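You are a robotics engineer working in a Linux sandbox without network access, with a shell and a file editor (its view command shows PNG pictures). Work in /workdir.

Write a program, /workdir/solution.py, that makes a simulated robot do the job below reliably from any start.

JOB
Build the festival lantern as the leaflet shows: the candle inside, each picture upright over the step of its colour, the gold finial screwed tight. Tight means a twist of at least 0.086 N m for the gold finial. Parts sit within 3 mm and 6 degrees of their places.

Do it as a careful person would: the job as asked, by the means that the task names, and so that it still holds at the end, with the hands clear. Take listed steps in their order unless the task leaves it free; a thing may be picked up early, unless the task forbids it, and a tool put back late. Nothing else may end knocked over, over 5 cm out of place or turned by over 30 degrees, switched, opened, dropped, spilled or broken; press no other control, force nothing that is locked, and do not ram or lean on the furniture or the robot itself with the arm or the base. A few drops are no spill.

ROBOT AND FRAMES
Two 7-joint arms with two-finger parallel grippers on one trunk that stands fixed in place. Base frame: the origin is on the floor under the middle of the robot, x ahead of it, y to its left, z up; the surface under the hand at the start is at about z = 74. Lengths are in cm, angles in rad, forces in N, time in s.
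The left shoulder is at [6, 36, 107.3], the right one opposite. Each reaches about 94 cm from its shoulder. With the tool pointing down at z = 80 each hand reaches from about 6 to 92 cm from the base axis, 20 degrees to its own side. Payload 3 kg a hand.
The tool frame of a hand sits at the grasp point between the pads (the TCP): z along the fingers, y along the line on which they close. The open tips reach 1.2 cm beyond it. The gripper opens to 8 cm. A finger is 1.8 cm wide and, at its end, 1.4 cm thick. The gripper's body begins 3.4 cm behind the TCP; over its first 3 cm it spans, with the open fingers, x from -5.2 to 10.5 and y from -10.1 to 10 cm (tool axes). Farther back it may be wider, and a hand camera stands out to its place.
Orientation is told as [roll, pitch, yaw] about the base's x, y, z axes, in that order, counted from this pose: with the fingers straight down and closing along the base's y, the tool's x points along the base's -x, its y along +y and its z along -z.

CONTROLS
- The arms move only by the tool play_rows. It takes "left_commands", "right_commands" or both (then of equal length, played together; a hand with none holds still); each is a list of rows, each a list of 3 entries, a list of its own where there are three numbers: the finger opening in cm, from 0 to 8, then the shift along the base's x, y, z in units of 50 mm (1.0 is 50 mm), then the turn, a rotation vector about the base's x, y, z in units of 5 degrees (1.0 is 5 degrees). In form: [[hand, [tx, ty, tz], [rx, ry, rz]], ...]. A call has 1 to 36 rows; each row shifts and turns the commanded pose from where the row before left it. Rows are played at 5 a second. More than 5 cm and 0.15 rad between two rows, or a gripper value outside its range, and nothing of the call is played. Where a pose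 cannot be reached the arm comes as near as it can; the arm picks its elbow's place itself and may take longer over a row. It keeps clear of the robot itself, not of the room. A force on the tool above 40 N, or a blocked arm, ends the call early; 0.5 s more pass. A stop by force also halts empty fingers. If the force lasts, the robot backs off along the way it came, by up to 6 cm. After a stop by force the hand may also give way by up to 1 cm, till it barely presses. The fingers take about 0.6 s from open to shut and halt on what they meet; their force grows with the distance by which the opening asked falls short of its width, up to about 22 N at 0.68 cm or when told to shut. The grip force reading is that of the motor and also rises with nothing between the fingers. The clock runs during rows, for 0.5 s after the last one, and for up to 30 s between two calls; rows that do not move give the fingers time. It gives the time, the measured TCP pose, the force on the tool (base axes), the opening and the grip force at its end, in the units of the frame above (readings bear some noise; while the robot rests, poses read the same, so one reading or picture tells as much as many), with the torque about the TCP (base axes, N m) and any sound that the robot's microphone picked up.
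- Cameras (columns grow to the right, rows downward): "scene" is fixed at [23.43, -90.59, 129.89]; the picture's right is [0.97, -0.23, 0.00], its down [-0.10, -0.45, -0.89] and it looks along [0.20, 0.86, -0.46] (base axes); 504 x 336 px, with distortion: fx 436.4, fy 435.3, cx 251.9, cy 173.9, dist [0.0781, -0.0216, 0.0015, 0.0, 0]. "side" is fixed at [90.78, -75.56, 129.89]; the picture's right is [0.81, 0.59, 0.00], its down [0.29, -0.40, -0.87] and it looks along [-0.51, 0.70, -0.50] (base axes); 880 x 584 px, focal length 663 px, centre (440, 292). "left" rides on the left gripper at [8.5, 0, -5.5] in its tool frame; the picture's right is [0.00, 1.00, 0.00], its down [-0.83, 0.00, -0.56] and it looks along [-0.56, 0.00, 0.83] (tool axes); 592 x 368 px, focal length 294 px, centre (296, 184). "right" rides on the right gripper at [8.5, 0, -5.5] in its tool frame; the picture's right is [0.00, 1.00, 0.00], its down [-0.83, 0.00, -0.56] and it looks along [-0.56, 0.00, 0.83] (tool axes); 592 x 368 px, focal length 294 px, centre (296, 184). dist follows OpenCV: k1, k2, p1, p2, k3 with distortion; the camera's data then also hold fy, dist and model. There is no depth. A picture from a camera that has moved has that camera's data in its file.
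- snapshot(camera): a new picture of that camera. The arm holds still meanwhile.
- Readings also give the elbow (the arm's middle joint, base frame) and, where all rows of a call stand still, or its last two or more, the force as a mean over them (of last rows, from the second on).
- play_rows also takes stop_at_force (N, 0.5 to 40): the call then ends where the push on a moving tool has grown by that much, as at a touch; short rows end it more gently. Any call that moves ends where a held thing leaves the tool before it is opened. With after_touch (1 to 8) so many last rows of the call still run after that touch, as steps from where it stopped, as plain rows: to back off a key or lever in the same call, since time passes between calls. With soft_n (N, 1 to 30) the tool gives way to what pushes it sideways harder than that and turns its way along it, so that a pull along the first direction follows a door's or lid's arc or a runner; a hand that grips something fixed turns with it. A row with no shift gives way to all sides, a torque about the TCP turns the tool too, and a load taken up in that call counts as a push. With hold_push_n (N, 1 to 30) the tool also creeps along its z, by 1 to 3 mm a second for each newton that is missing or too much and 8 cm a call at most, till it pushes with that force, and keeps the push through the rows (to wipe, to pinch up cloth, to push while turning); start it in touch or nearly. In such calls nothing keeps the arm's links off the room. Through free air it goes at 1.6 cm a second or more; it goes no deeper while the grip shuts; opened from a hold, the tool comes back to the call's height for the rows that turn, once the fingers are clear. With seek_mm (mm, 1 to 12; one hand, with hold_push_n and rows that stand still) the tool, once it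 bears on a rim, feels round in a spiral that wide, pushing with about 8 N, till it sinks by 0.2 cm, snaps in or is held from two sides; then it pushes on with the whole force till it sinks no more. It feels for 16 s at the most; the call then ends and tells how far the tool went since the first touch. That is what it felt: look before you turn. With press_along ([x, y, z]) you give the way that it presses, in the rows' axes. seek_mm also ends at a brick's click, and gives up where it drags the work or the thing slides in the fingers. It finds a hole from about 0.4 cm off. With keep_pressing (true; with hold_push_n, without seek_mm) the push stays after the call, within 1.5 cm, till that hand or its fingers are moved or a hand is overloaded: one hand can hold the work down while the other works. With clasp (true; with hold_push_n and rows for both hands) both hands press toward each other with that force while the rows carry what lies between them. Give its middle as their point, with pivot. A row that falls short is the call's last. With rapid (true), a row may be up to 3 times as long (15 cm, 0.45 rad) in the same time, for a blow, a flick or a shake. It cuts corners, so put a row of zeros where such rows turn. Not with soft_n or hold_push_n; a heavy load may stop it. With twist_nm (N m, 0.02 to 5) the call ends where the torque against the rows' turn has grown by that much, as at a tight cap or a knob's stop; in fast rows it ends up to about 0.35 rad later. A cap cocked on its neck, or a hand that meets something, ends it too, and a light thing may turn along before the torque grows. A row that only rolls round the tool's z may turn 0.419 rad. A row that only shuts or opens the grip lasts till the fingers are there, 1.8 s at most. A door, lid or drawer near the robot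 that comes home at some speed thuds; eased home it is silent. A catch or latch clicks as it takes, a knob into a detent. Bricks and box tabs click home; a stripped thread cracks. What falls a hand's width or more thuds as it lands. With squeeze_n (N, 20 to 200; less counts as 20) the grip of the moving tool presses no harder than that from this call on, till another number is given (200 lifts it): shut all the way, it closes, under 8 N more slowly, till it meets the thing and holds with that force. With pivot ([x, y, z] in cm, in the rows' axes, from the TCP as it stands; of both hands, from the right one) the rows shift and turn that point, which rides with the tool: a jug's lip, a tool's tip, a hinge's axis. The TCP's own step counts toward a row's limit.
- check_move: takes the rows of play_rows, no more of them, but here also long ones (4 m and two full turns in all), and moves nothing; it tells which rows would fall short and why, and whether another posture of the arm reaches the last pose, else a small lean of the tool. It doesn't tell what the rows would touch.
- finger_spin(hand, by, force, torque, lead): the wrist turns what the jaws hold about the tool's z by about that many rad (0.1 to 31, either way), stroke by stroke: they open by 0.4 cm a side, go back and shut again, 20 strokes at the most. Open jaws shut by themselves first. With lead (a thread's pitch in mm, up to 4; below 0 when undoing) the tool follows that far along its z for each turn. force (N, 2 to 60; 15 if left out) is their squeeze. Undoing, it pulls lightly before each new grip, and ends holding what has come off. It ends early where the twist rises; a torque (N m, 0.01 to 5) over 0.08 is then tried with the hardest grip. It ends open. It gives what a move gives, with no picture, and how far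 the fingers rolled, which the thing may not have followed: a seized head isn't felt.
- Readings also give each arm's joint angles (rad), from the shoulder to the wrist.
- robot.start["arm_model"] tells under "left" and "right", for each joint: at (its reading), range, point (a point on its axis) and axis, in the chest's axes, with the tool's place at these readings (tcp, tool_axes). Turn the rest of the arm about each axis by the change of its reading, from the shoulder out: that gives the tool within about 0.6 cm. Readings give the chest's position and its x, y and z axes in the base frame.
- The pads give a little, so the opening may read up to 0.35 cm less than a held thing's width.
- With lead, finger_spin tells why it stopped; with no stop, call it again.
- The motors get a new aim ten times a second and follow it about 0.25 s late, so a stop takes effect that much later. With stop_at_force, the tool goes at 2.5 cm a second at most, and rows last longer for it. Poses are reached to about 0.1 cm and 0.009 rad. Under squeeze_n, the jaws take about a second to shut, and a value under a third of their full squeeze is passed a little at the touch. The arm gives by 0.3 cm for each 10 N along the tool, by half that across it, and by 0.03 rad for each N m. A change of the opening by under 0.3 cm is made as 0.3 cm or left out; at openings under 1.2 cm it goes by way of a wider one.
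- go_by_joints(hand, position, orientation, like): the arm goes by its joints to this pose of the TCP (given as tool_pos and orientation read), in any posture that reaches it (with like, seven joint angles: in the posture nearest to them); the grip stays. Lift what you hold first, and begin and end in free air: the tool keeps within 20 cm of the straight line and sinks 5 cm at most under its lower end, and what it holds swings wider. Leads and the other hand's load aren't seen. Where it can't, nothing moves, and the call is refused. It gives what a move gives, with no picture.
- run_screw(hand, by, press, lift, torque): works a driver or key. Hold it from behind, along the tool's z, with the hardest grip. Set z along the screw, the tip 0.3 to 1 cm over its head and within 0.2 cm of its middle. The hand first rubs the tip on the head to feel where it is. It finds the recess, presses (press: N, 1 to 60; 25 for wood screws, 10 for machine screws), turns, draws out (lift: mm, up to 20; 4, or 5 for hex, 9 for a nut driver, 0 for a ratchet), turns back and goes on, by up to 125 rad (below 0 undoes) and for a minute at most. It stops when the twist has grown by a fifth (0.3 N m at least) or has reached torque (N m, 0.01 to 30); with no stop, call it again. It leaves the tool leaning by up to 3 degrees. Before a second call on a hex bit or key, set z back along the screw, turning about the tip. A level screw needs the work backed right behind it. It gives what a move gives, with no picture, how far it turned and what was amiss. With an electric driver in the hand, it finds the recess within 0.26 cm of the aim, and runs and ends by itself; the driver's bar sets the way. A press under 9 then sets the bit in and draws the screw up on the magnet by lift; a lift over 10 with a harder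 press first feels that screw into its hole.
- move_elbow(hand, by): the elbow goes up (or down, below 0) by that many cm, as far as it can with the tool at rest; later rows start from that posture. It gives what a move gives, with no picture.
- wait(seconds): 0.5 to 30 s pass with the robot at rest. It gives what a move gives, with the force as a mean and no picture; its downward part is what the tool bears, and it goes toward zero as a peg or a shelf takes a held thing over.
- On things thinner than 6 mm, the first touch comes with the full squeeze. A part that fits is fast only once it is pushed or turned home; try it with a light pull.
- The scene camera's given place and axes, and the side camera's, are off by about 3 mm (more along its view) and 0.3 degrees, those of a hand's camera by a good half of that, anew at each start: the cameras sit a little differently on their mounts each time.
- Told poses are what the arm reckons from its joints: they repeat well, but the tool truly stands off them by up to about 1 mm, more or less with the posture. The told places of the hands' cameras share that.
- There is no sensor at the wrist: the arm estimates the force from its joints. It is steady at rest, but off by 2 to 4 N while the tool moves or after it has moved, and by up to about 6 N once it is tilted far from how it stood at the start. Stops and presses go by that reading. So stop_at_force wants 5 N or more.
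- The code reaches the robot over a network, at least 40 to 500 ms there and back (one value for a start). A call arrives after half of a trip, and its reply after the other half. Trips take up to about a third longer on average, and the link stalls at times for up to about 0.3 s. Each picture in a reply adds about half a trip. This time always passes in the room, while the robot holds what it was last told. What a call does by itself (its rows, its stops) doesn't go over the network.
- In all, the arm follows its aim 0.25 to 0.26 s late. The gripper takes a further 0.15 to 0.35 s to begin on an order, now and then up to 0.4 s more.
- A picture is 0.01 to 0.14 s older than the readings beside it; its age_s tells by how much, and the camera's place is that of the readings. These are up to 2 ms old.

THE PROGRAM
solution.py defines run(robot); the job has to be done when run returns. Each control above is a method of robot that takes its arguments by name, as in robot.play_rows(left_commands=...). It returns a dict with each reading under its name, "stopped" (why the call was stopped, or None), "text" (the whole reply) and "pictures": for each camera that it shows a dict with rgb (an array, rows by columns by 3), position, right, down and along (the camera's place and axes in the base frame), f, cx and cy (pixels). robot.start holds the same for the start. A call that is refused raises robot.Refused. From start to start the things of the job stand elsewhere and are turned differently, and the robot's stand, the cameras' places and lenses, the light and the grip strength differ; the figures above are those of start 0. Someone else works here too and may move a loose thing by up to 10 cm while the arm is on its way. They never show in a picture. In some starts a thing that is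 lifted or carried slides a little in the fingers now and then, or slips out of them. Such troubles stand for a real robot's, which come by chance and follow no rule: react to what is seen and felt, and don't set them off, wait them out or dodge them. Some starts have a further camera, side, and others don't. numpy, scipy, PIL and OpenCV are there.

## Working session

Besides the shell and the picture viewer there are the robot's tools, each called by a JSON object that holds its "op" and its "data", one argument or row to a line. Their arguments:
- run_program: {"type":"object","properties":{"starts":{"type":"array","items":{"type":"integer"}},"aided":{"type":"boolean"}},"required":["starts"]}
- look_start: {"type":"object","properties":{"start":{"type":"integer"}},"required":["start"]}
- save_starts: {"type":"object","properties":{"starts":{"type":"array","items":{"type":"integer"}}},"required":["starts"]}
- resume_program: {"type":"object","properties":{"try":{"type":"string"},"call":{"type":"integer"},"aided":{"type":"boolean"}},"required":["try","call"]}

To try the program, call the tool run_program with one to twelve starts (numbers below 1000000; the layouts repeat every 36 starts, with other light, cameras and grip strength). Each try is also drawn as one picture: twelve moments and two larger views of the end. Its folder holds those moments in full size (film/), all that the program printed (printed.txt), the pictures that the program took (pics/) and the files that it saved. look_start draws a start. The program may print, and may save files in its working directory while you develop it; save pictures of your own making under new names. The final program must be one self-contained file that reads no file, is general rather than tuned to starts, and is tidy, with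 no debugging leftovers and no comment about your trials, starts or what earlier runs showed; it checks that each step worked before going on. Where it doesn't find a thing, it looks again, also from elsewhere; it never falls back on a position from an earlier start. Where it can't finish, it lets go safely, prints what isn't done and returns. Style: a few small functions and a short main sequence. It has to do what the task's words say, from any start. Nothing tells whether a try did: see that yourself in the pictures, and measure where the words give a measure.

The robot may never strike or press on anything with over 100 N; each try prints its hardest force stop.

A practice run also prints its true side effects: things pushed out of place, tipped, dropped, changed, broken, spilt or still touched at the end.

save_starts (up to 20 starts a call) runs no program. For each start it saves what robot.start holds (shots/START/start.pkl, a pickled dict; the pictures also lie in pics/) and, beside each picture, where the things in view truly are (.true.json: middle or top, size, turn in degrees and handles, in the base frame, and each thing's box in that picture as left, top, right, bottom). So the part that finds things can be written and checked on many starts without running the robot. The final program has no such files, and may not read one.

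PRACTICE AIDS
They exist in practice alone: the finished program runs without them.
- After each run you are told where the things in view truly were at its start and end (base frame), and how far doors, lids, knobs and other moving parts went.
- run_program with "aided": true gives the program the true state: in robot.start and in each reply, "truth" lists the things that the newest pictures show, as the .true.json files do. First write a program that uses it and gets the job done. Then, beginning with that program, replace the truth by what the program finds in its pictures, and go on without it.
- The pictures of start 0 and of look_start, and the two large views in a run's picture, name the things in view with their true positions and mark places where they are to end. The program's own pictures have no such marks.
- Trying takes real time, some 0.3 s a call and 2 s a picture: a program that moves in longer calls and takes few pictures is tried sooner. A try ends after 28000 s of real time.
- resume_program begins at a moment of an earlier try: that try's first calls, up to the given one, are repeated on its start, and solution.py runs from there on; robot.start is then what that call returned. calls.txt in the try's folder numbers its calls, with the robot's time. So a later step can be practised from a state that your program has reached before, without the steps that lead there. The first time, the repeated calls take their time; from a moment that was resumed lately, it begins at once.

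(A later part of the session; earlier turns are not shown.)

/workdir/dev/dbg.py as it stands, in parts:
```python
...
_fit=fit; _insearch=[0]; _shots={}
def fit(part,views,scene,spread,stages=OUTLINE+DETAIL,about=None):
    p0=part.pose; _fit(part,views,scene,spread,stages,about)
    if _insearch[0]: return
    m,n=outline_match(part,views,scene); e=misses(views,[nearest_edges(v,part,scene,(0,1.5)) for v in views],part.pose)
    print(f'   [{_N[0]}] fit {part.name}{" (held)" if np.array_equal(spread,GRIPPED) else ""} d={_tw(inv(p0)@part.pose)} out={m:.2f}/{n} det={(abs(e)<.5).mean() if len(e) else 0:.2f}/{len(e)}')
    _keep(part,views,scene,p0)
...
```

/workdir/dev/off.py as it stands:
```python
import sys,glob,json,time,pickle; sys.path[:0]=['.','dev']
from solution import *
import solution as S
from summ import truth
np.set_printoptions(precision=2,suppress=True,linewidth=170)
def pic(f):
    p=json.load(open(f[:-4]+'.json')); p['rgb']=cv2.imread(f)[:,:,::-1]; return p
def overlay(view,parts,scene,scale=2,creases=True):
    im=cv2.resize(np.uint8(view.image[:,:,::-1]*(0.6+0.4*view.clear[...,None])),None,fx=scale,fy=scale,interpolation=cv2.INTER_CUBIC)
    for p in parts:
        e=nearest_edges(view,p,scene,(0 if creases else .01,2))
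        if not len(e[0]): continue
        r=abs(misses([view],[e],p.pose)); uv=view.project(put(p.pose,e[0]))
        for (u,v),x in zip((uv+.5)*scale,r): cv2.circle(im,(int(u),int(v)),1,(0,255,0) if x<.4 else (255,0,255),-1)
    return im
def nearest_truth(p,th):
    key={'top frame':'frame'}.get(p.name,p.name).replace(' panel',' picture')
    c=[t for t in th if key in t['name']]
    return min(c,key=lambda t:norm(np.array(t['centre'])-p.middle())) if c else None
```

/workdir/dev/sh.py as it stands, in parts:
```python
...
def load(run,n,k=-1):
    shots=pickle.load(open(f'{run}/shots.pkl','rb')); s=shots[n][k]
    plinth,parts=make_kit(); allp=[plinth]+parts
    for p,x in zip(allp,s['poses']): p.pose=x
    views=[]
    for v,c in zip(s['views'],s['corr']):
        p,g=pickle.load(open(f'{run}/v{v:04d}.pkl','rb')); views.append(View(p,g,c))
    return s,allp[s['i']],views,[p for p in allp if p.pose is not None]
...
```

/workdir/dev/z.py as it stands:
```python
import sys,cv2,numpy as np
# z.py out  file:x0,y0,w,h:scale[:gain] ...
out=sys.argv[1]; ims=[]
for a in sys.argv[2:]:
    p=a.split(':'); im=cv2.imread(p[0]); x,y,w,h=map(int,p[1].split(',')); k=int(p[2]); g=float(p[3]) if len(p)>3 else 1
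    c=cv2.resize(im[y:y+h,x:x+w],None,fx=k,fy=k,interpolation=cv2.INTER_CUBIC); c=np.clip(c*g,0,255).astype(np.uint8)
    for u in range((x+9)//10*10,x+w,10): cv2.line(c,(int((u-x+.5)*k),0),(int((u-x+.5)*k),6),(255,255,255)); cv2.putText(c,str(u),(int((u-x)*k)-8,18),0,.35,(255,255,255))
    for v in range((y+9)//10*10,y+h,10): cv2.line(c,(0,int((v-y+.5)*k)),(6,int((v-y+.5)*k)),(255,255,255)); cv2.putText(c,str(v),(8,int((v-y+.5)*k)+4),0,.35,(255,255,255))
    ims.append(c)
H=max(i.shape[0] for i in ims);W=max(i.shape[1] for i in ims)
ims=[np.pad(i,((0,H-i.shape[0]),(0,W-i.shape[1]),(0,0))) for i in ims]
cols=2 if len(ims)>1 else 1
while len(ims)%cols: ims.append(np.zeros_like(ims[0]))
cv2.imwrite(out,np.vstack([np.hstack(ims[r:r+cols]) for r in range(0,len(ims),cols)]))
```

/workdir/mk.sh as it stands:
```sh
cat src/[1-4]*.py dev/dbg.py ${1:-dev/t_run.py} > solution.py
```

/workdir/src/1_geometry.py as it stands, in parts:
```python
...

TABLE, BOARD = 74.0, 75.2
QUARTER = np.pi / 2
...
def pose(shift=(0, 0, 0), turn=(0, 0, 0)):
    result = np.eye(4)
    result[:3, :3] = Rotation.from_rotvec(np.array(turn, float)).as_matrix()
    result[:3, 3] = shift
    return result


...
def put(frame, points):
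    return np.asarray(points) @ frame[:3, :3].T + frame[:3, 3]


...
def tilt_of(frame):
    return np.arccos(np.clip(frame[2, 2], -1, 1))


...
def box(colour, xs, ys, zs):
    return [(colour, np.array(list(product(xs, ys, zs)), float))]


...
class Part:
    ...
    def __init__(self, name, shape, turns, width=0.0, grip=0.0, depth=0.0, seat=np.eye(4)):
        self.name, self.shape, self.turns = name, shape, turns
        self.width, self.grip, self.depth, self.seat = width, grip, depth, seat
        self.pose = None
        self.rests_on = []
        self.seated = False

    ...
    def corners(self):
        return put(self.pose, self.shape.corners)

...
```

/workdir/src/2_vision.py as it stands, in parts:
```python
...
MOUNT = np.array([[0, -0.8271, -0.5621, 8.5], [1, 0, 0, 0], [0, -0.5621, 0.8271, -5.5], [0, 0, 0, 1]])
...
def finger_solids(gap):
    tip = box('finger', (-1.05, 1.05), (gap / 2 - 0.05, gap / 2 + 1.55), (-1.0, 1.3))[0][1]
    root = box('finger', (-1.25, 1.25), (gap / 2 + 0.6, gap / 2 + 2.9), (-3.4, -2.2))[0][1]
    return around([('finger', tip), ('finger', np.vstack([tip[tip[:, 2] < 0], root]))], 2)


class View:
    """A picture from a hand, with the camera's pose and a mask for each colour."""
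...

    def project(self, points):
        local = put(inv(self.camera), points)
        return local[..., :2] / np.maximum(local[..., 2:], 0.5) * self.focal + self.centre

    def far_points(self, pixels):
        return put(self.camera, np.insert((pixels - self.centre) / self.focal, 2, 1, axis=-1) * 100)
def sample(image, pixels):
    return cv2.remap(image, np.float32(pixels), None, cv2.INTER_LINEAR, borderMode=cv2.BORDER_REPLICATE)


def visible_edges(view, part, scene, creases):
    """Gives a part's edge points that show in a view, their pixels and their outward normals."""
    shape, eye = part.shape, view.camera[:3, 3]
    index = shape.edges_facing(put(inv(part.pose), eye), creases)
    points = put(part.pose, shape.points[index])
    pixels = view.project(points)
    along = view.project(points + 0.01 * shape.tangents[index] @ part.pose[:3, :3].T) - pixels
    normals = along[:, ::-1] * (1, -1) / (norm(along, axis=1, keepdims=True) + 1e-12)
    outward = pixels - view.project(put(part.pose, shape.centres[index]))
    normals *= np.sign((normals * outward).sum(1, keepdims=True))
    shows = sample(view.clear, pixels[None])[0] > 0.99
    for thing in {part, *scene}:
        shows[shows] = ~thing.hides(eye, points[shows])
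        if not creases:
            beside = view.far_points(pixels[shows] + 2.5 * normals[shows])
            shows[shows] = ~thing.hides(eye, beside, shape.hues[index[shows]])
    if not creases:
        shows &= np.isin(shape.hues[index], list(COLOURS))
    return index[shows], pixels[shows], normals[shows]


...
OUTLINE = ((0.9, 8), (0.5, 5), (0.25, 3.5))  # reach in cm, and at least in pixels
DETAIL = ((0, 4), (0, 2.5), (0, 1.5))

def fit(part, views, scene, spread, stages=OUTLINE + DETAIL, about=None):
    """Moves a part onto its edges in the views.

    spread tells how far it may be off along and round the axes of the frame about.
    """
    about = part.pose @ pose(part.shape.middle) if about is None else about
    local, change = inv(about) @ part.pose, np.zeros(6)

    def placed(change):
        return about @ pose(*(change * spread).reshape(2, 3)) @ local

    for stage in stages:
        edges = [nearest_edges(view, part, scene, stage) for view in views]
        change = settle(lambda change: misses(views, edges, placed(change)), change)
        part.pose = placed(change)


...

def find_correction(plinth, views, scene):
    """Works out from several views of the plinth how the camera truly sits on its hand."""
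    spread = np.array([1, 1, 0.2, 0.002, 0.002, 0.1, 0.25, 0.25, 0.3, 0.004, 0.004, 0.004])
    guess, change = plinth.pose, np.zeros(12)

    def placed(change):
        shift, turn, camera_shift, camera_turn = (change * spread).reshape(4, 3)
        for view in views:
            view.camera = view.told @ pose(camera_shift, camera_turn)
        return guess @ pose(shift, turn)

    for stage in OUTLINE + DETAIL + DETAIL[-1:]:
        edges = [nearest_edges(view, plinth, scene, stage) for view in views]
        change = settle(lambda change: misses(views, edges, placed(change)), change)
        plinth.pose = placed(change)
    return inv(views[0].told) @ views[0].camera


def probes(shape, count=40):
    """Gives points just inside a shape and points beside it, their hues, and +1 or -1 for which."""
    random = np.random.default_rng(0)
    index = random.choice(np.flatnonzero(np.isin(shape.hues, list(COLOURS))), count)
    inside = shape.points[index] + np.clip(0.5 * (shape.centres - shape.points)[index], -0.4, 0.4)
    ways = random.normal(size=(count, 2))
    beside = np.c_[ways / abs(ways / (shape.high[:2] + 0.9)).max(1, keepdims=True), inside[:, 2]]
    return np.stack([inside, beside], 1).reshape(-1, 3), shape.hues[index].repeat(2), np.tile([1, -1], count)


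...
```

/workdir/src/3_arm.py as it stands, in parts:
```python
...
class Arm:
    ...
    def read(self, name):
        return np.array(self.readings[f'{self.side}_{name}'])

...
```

View /workdir/dev/a.png

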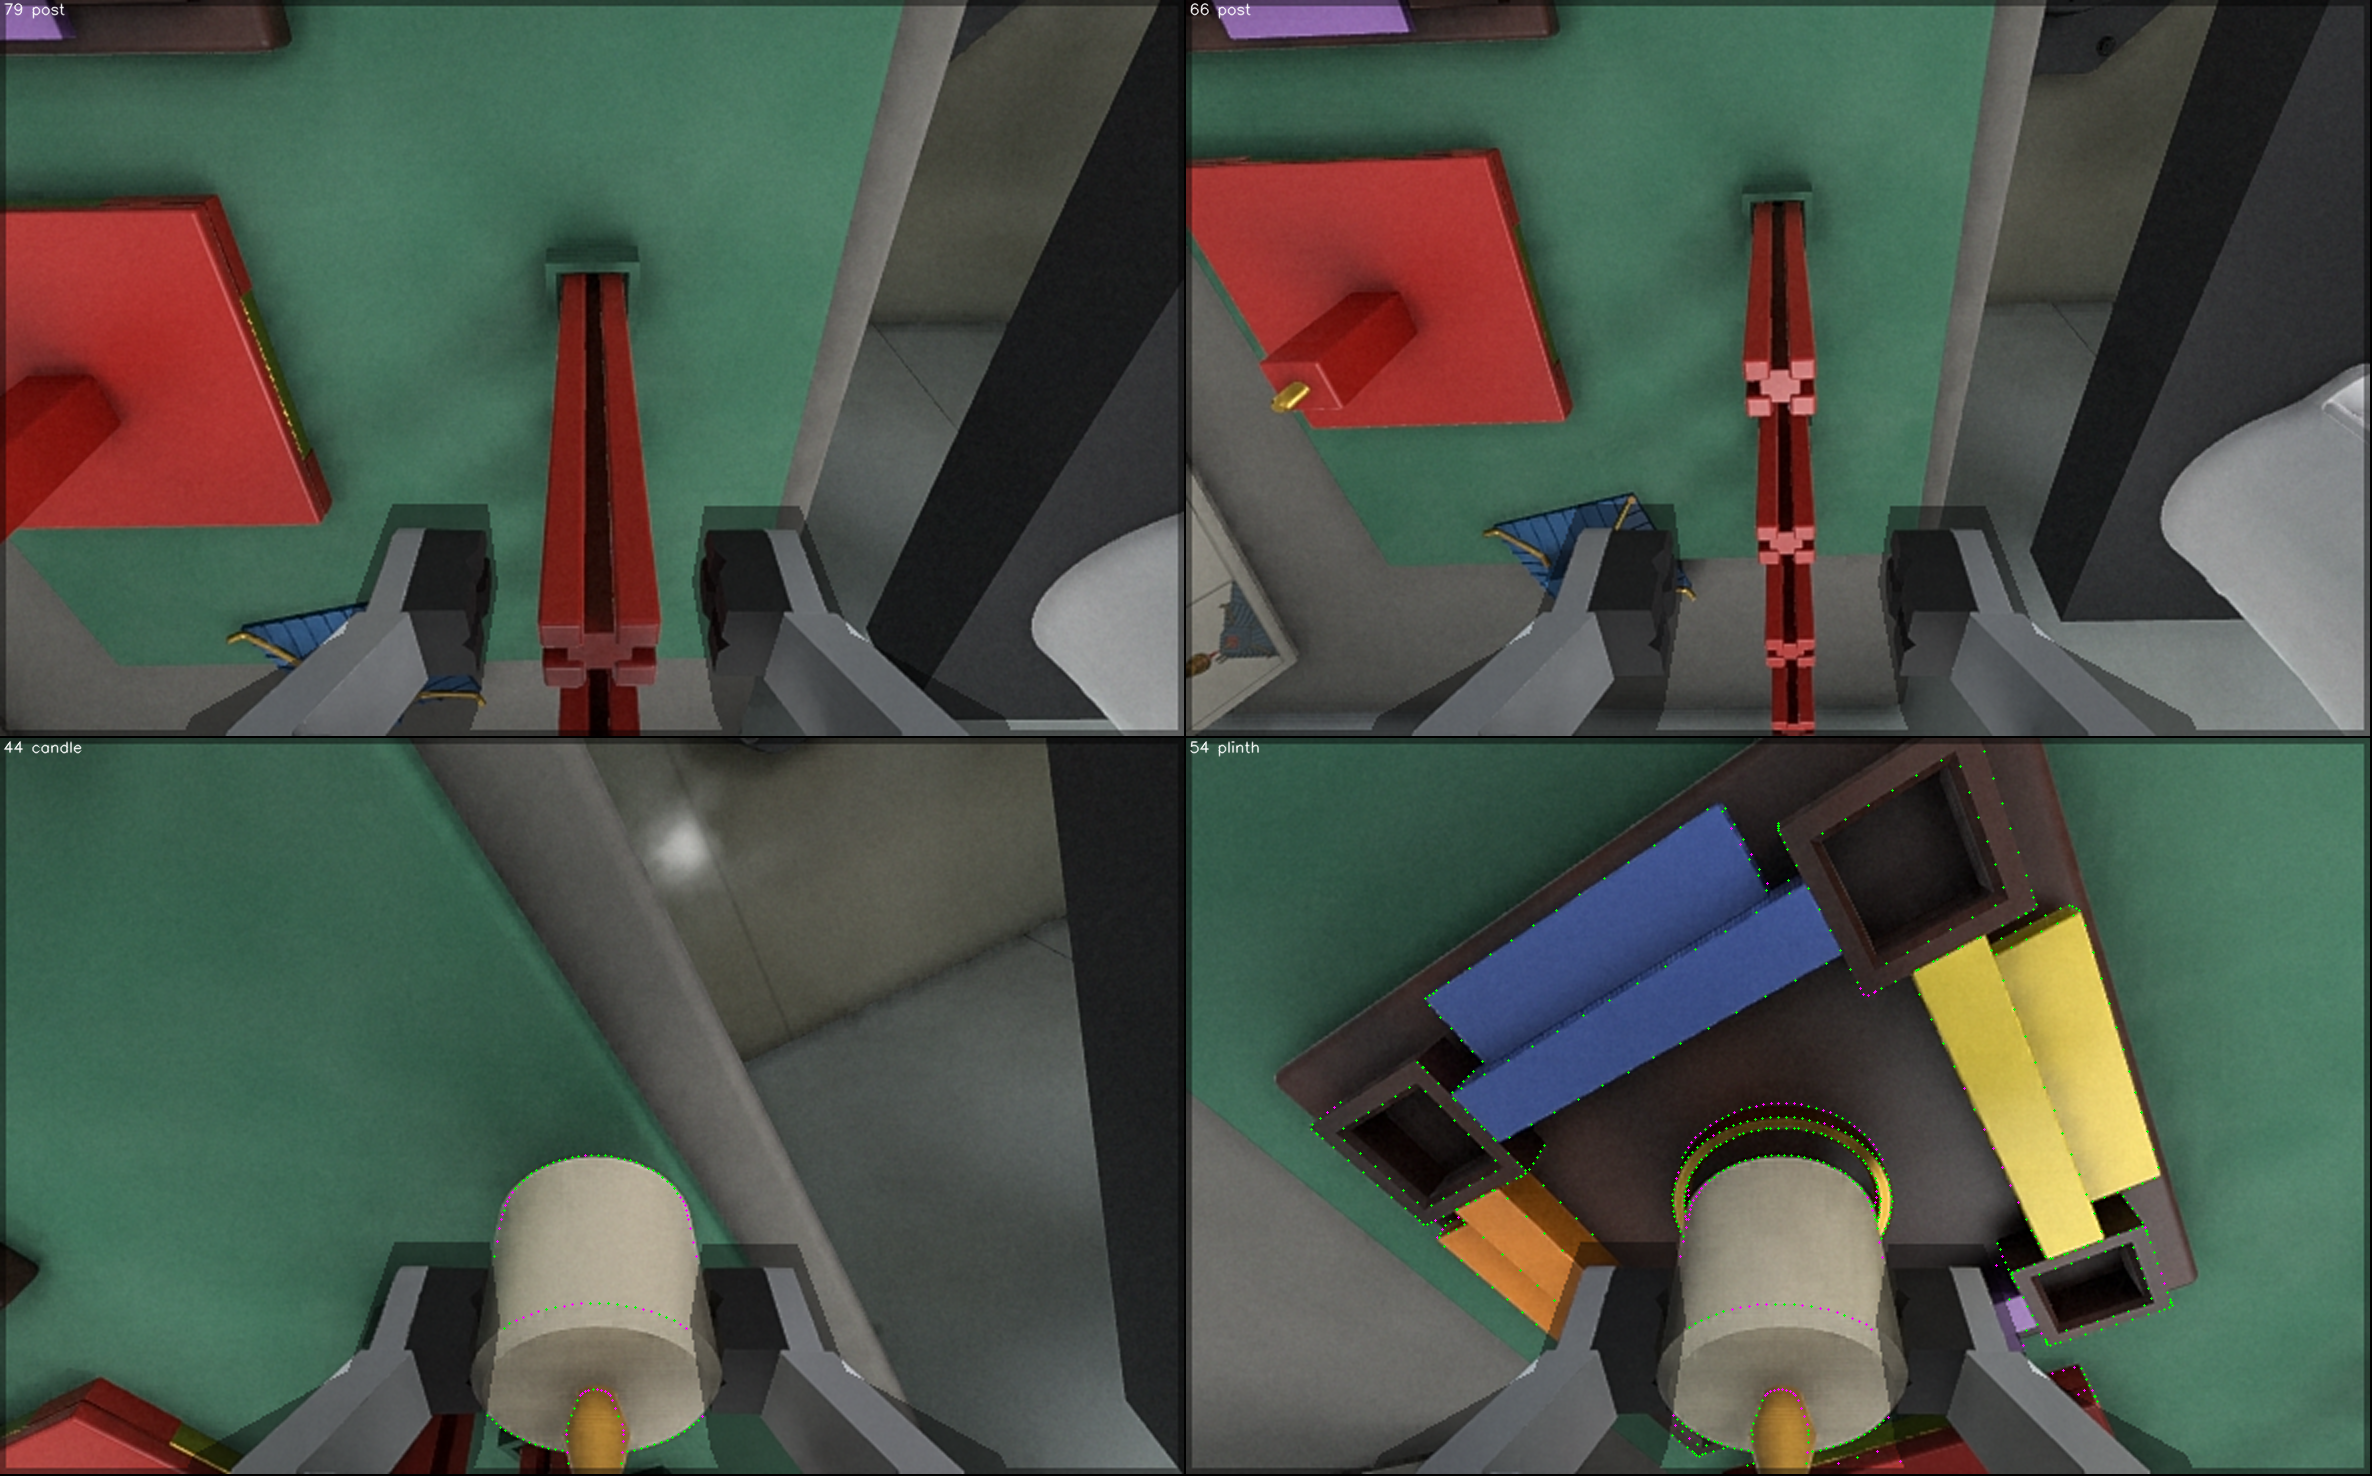

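```bash
cd /workdir && python dev/z.py dev/a.png runs/012_start7/pics/093_right.png:150,245,110,123:7:1.8 runs/012_start7/pics/093_right.png:335,245,110,123:7:1.8 runs/012_start7/pics/032_right.png:90,245,110,123:7:1.8 runs/012_start7/pics/032_right.png:395,245,110,123:7:1.8
```

```text
(no output)
```

View /workdir/dev/a.png

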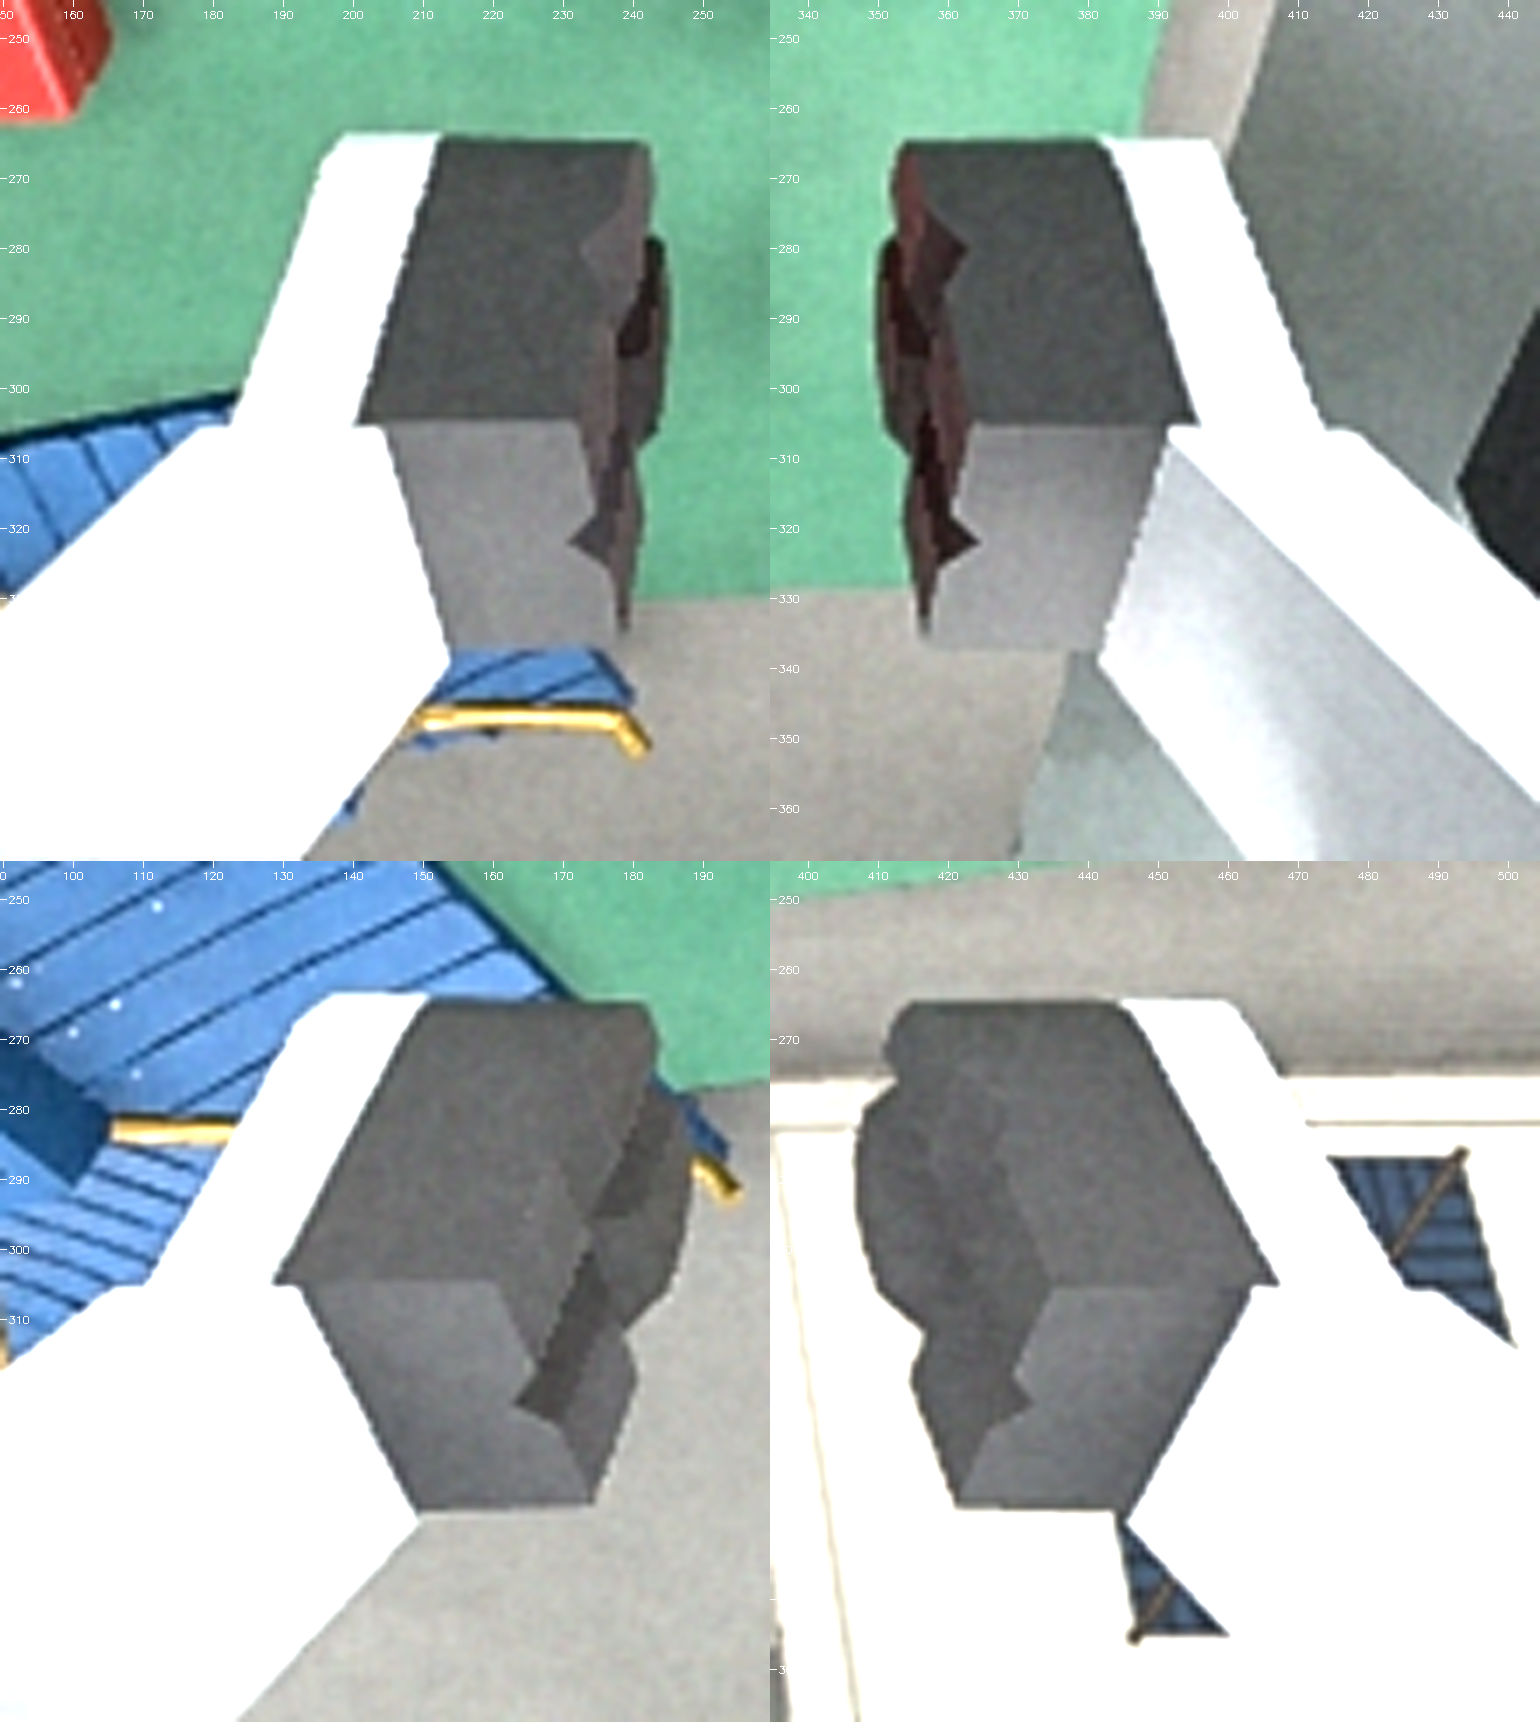

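```bash
cd /workdir && cat > dev/t5.py <<'EOF'
from sh import *
def corner(img,side,guess,f):
    g=np.log(cv2.GaussianBlur(img.astype(np.float32).mean(2),(0,0),0.6)+5)
    # edges from the corner
    a=np.array([-side*21.5,-39.])*f/293.8; b0=np.array([-side*3.8,1.])*f/293.8; b1=np.array([-side*20.5,33.])*f/293.8
    t=np.linspace(.12,.88,14)[:,None]
    pts=np.vstack([t*a,b0+t*(b1-b0)])
    def nn(d): n=np.array([d[1],-d[0]])/norm(d); return n*np.sign(n[0])*side
    N=np.vstack([np.tile(nn(a),(14,1)),np.tile(nn(b1-b0),(14,1))])
    best=np.array(guess,float)
    for r,st in((18,.5),(1,.05)):
        c=best+np.mgrid[-r:r+st:st,-r:r+st:st].reshape(2,-1).T
        P=c[:,None]+pts
        s=(sample(g,P+1.*N)-sample(g,P-1.*N)); s=np.minimum(s[:,:14].mean(1),1.5)+np.minimum(s[:,14:].mean(1),1.5)
        best=c[s.argmax()]
    return best,s.max()
R=[]
for i in range(36):
    s=pickle.load(open(f'shots/{i}/start.pkl','rb'))
    for h in('left','right'):
        p=s['pictures'][h]; f=p['f']; o=[]
        for side in(-1,1):
            c,sc=corner(p['rgb'],side,(295.5+side*168*f/294,183.5+116*f/294),f); o+=[*((c-(295.5,183.5))*294/f),sc]
        R.append(o+[f,s[h+'_finger_gap'],p['cx'],p['cy']])
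R=np.array(R); print(R[:16]); print(R.mean(0),R.std(0),R.min(0))
mid=(R[:,0]+R[:,3])/2; sp=(R[:,3]-R[:,0]); v=(R[:,1]+R[:,4])/2; roll=(R[:,4]-R[:,1])/sp
for n,x in(('mid',mid),('span',sp),('v',v),('roll',roll*1000)): print(n,x.mean(),x.std(),x.min(),x.max())
print(mid[14:16],sp[14:16],v[14:16],roll[14:16])
np.save('dev/corners.npy',R)
EOF
python dev/t5.py
```

```text
[[-164.65  124.71    1.74  172.15  124.56    1.72  293.8     7.99  296.    184.  ]
 [-170.55  120.8     1.71  168.1   120.45    1.89  293.8     7.99  296.    184.  ]
 [-177.26  127.21    1.84  174.1   127.31    1.88  293.8     7.99  296.    184.  ]
 [-173.1   127.31    2.21  175.3   127.71    2.32  293.8     7.99  296.    184.  ]
 [-166.15  119.45    1.89  170.15  120.3     1.86  293.8     8.    296.    184.  ]
 [-178.16  124.11    2.08  181.36  124.86    2.08  293.8     8.    296.    184.  ]
 [-165.1   115.8     1.81  165.05  115.3     1.74  293.8     7.99  296.    184.  ]
 [-167.4   122.45    1.55  170.05  121.45    1.64  293.8     7.99  296.    184.  ]
 [-175.15  124.96    2.01  165.4   124.71    2.01  293.8     7.99  296.    184.  ]
 [-178.11  126.71    2.11  175.46  126.31    2.22  293.8     7.99  296.    184.  ]
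 [-175.56  122.3     1.88  175.25  123.2     1.9   293.8     7.99  296.    184.  ]
 [-172.3   121.3     1.98  176.46  121.8     2.03  293.8     7.99  296.    184.  ]
 [-174.35  123.71    1.63  169.3   123.2     1.58  293.8     8.    296.    184.  ]
 [-176.91  132.31    2.04  174.15  132.81    2.11  293.8     8.    296.    184.  ]
 [-173.25  126.31    1.87  170.05  126.56    1.86  293.8     8.    296.    184.  ]
 [-167.3   120.95    2.02  172.05  121.05    2.05  293.8     8.    296.    184.  ]]
[-173.12  123.46    1.8   172.49  123.47    1.83  293.8     8.    296.    184.  ] [5.14 4.77 0.2  4.23 4.69 0.2  0.   0.01 0.   0.  ] [-185.56  111.45    1.39  163.25  111.8     1.43  293.8     7.99  296.    184.  ]
mid -0.31653477422282567 2.6081305169961726 -6.004084411164058 5.578795098706593
span 345.61278931245744 7.838377159778221 330.1460176991151 368.9724302246426
v 123.46271556614478 4.724467653915793 111.6220217835262 135.01293396868616
roll 0.02582493016401752 1.5656646589471137 -3.5661157866851423 2.946189945074602
[-1.6   2.38] [343.3  339.35] [126.43 121.  ] [0. 0.]
```

```bash
cd /workdir && python - <<'EOF'
import re
s=open('src/2_vision.py').read()
a=s.index('def find_correction'); b=s.index('def probes')
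s=s[:a]+'''def find_correction(view, gap):
    """Works out from the outer edges of the dark finger pads how the camera truly sits on its hand."""
    grey = np.log(cv2.GaussianBlur(view.image.mean(2), (0, 0), 0.7) + 5)
    edge = np.vstack([np.linspace((0.87, 0.935, -0.37), (0.87, 0.935, 0.75), 12),
                      np.linspace((0.66, 0.825, -0.54), (-0.66, 0.825, -0.54), 12)]) + (0, gap / 2, 0)
    points = put(inv(MOUNT), np.vstack([edge, edge * (1, -1, 1)]))
    outward, best = np.sign(points[:, :1]) * (1.2, 0), np.zeros(3)
    for step in (0.045, 0.006):
        shifts = best + step * np.mgrid[-15:16, -15:16, -15:16].reshape(3, -1).T
        pixels = view.pixels_of(points - shifts[:, None])
        best = shifts[(sample(grey, pixels + outward) - sample(grey, pixels - outward)).sum(1).argmax()]
    return pose(best)


'''+s[b:]
s=s.replace('''    def project(self, points):
        local = put(inv(self.camera), points)
        return local''','''    def project(self, points):
        return self.pixels_of(put(inv(self.camera), points))

    def pixels_of(self, local):
        return local''')
s=s.replace("tip = box('finger', (-1.05, 1.05), (gap / 2 - 0.05, gap / 2 + 1.55), (-1.0, 1.3))[0][1]","tip = box('finger', (-0.95, 0.95), (gap / 2 - 0.05, gap / 2 + 1.6), (-0.7, 1.05))[0][1]")
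s=s.replace('''def fit(part, views, scene, spread, stages=OUTLINE + DETAIL, about=None):
    """Moves a part onto its edges in the views.

    spread tells how far it may be off along and round the axes of the frame about.
    """
    about = part.pose @ pose(part.shape.middle) if about is None else about
    local, change = inv(about) @ part.pose, np.zeros(6)
''','''def fit(part, views, scene, spread, stages=OUTLINE + DETAIL, expected=None, pivot=None):
    """Moves a part onto its edges in the views.

    spread tells how far it may be from its expected pose, along its axes and turned about the pivot.
    """
    expected = part.pose if expected is None else expected
    about = expected @ (pose(part.shape.middle) if pivot is None else pivot)
    local, change = inv(about) @ expected, np.zeros(6)
''')
s=s.replace('''    shows = sample(view.clear, pixels[None])[0] > 0.99
''','''    shows = sample(view.clear, pixels[None])[0] > 0.99
    if part.racked and tilt_of(part.pose) < 0.3:
        shows &= points[:, 2] > RACK
''')
open('src/2_vision.py','w').write(s)
s=open('src/1_geometry.py').read()
s=s.replace("TABLE, BOARD = 74.0, 75.2","TABLE, BOARD, RACK = 74.0, 75.2, 76.7  # heights of their tops")
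s=s.replace("        self.pose = None\n","        self.racked = shape.high[2] > 10\n        self.pose = None\n")
open('src/1_geometry.py','w').write(s)
s=open('dev/dbg.py').read()
s=s.replace("def fit(part,views,scene,spread,stages=OUTLINE+DETAIL,about=None):\n    p0=part.pose; _fit(part,views,scene,spread,stages,about)","def fit(part,views,scene,spread,*a,**k):\n    p0=part.pose; _fit(part,views,scene,spread,*a,**k)")
open('dev/dbg.py','w').write(s)
EOF
sh mk.sh; cat > dev/t6.py <<'EOF'
from sh import *
R=np.load('dev/corners.npy'); C=[]
for i in range(36):
    s=pickle.load(open(f'shots/{i}/start.pkl','rb'))
    for h in('left','right'):
        t=time.time(); v=View(s['pictures'][h],8,np.eye(4)); C.append(find_correction(v,8)[:3,3])
print(time.time()-t); C=np.array(C); print(C.mean(0).round(3),C.std(0).round(3),abs(C).max(0),C[14:16].round(3))
sp=R[:,3]-R[:,0]; d=8.39*345.6/sp; P=np.c_[-(R[:,0]+R[:,3])/2*d/293.8,3.526-(R[:,1]+R[:,4])/2*d/293.8,8.39-d]
print((C-P).mean(0).round(3).tolist(),(C-P).std(0).round(3).tolist(),abs(C-P).max(0))
EOF
python dev/t6.py; python dev/z.py dev/a.png runs/012_start7/pics/054_right.png:220,190,150,178:6:1.3 runs/012_start7/pics/070_right.png:220,110,150,178:6:1.3; python dev/sh.py 012 3 700 36 58 41; cp dev/a.png dev/b.png;  python dev/z.py dev/a.png runs/012_start7/pics/054_right.png:220,190,150,178:6:1.3 runs/012_start7/pics/050_right.png:220,190,150,178:6:1.3
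```

```text
0.09111571311950684
[ 0.01 -0.04  0.  ] [0.08 0.11 0.2 ] [0.17 0.25 0.58] [[ 0.05 -0.15 -0.06]
 [-0.07 -0.03 -0.16]]
[0.0, -0.035, 0.008] [0.005, 0.008, 0.013] [0.01 0.06 0.05]
```

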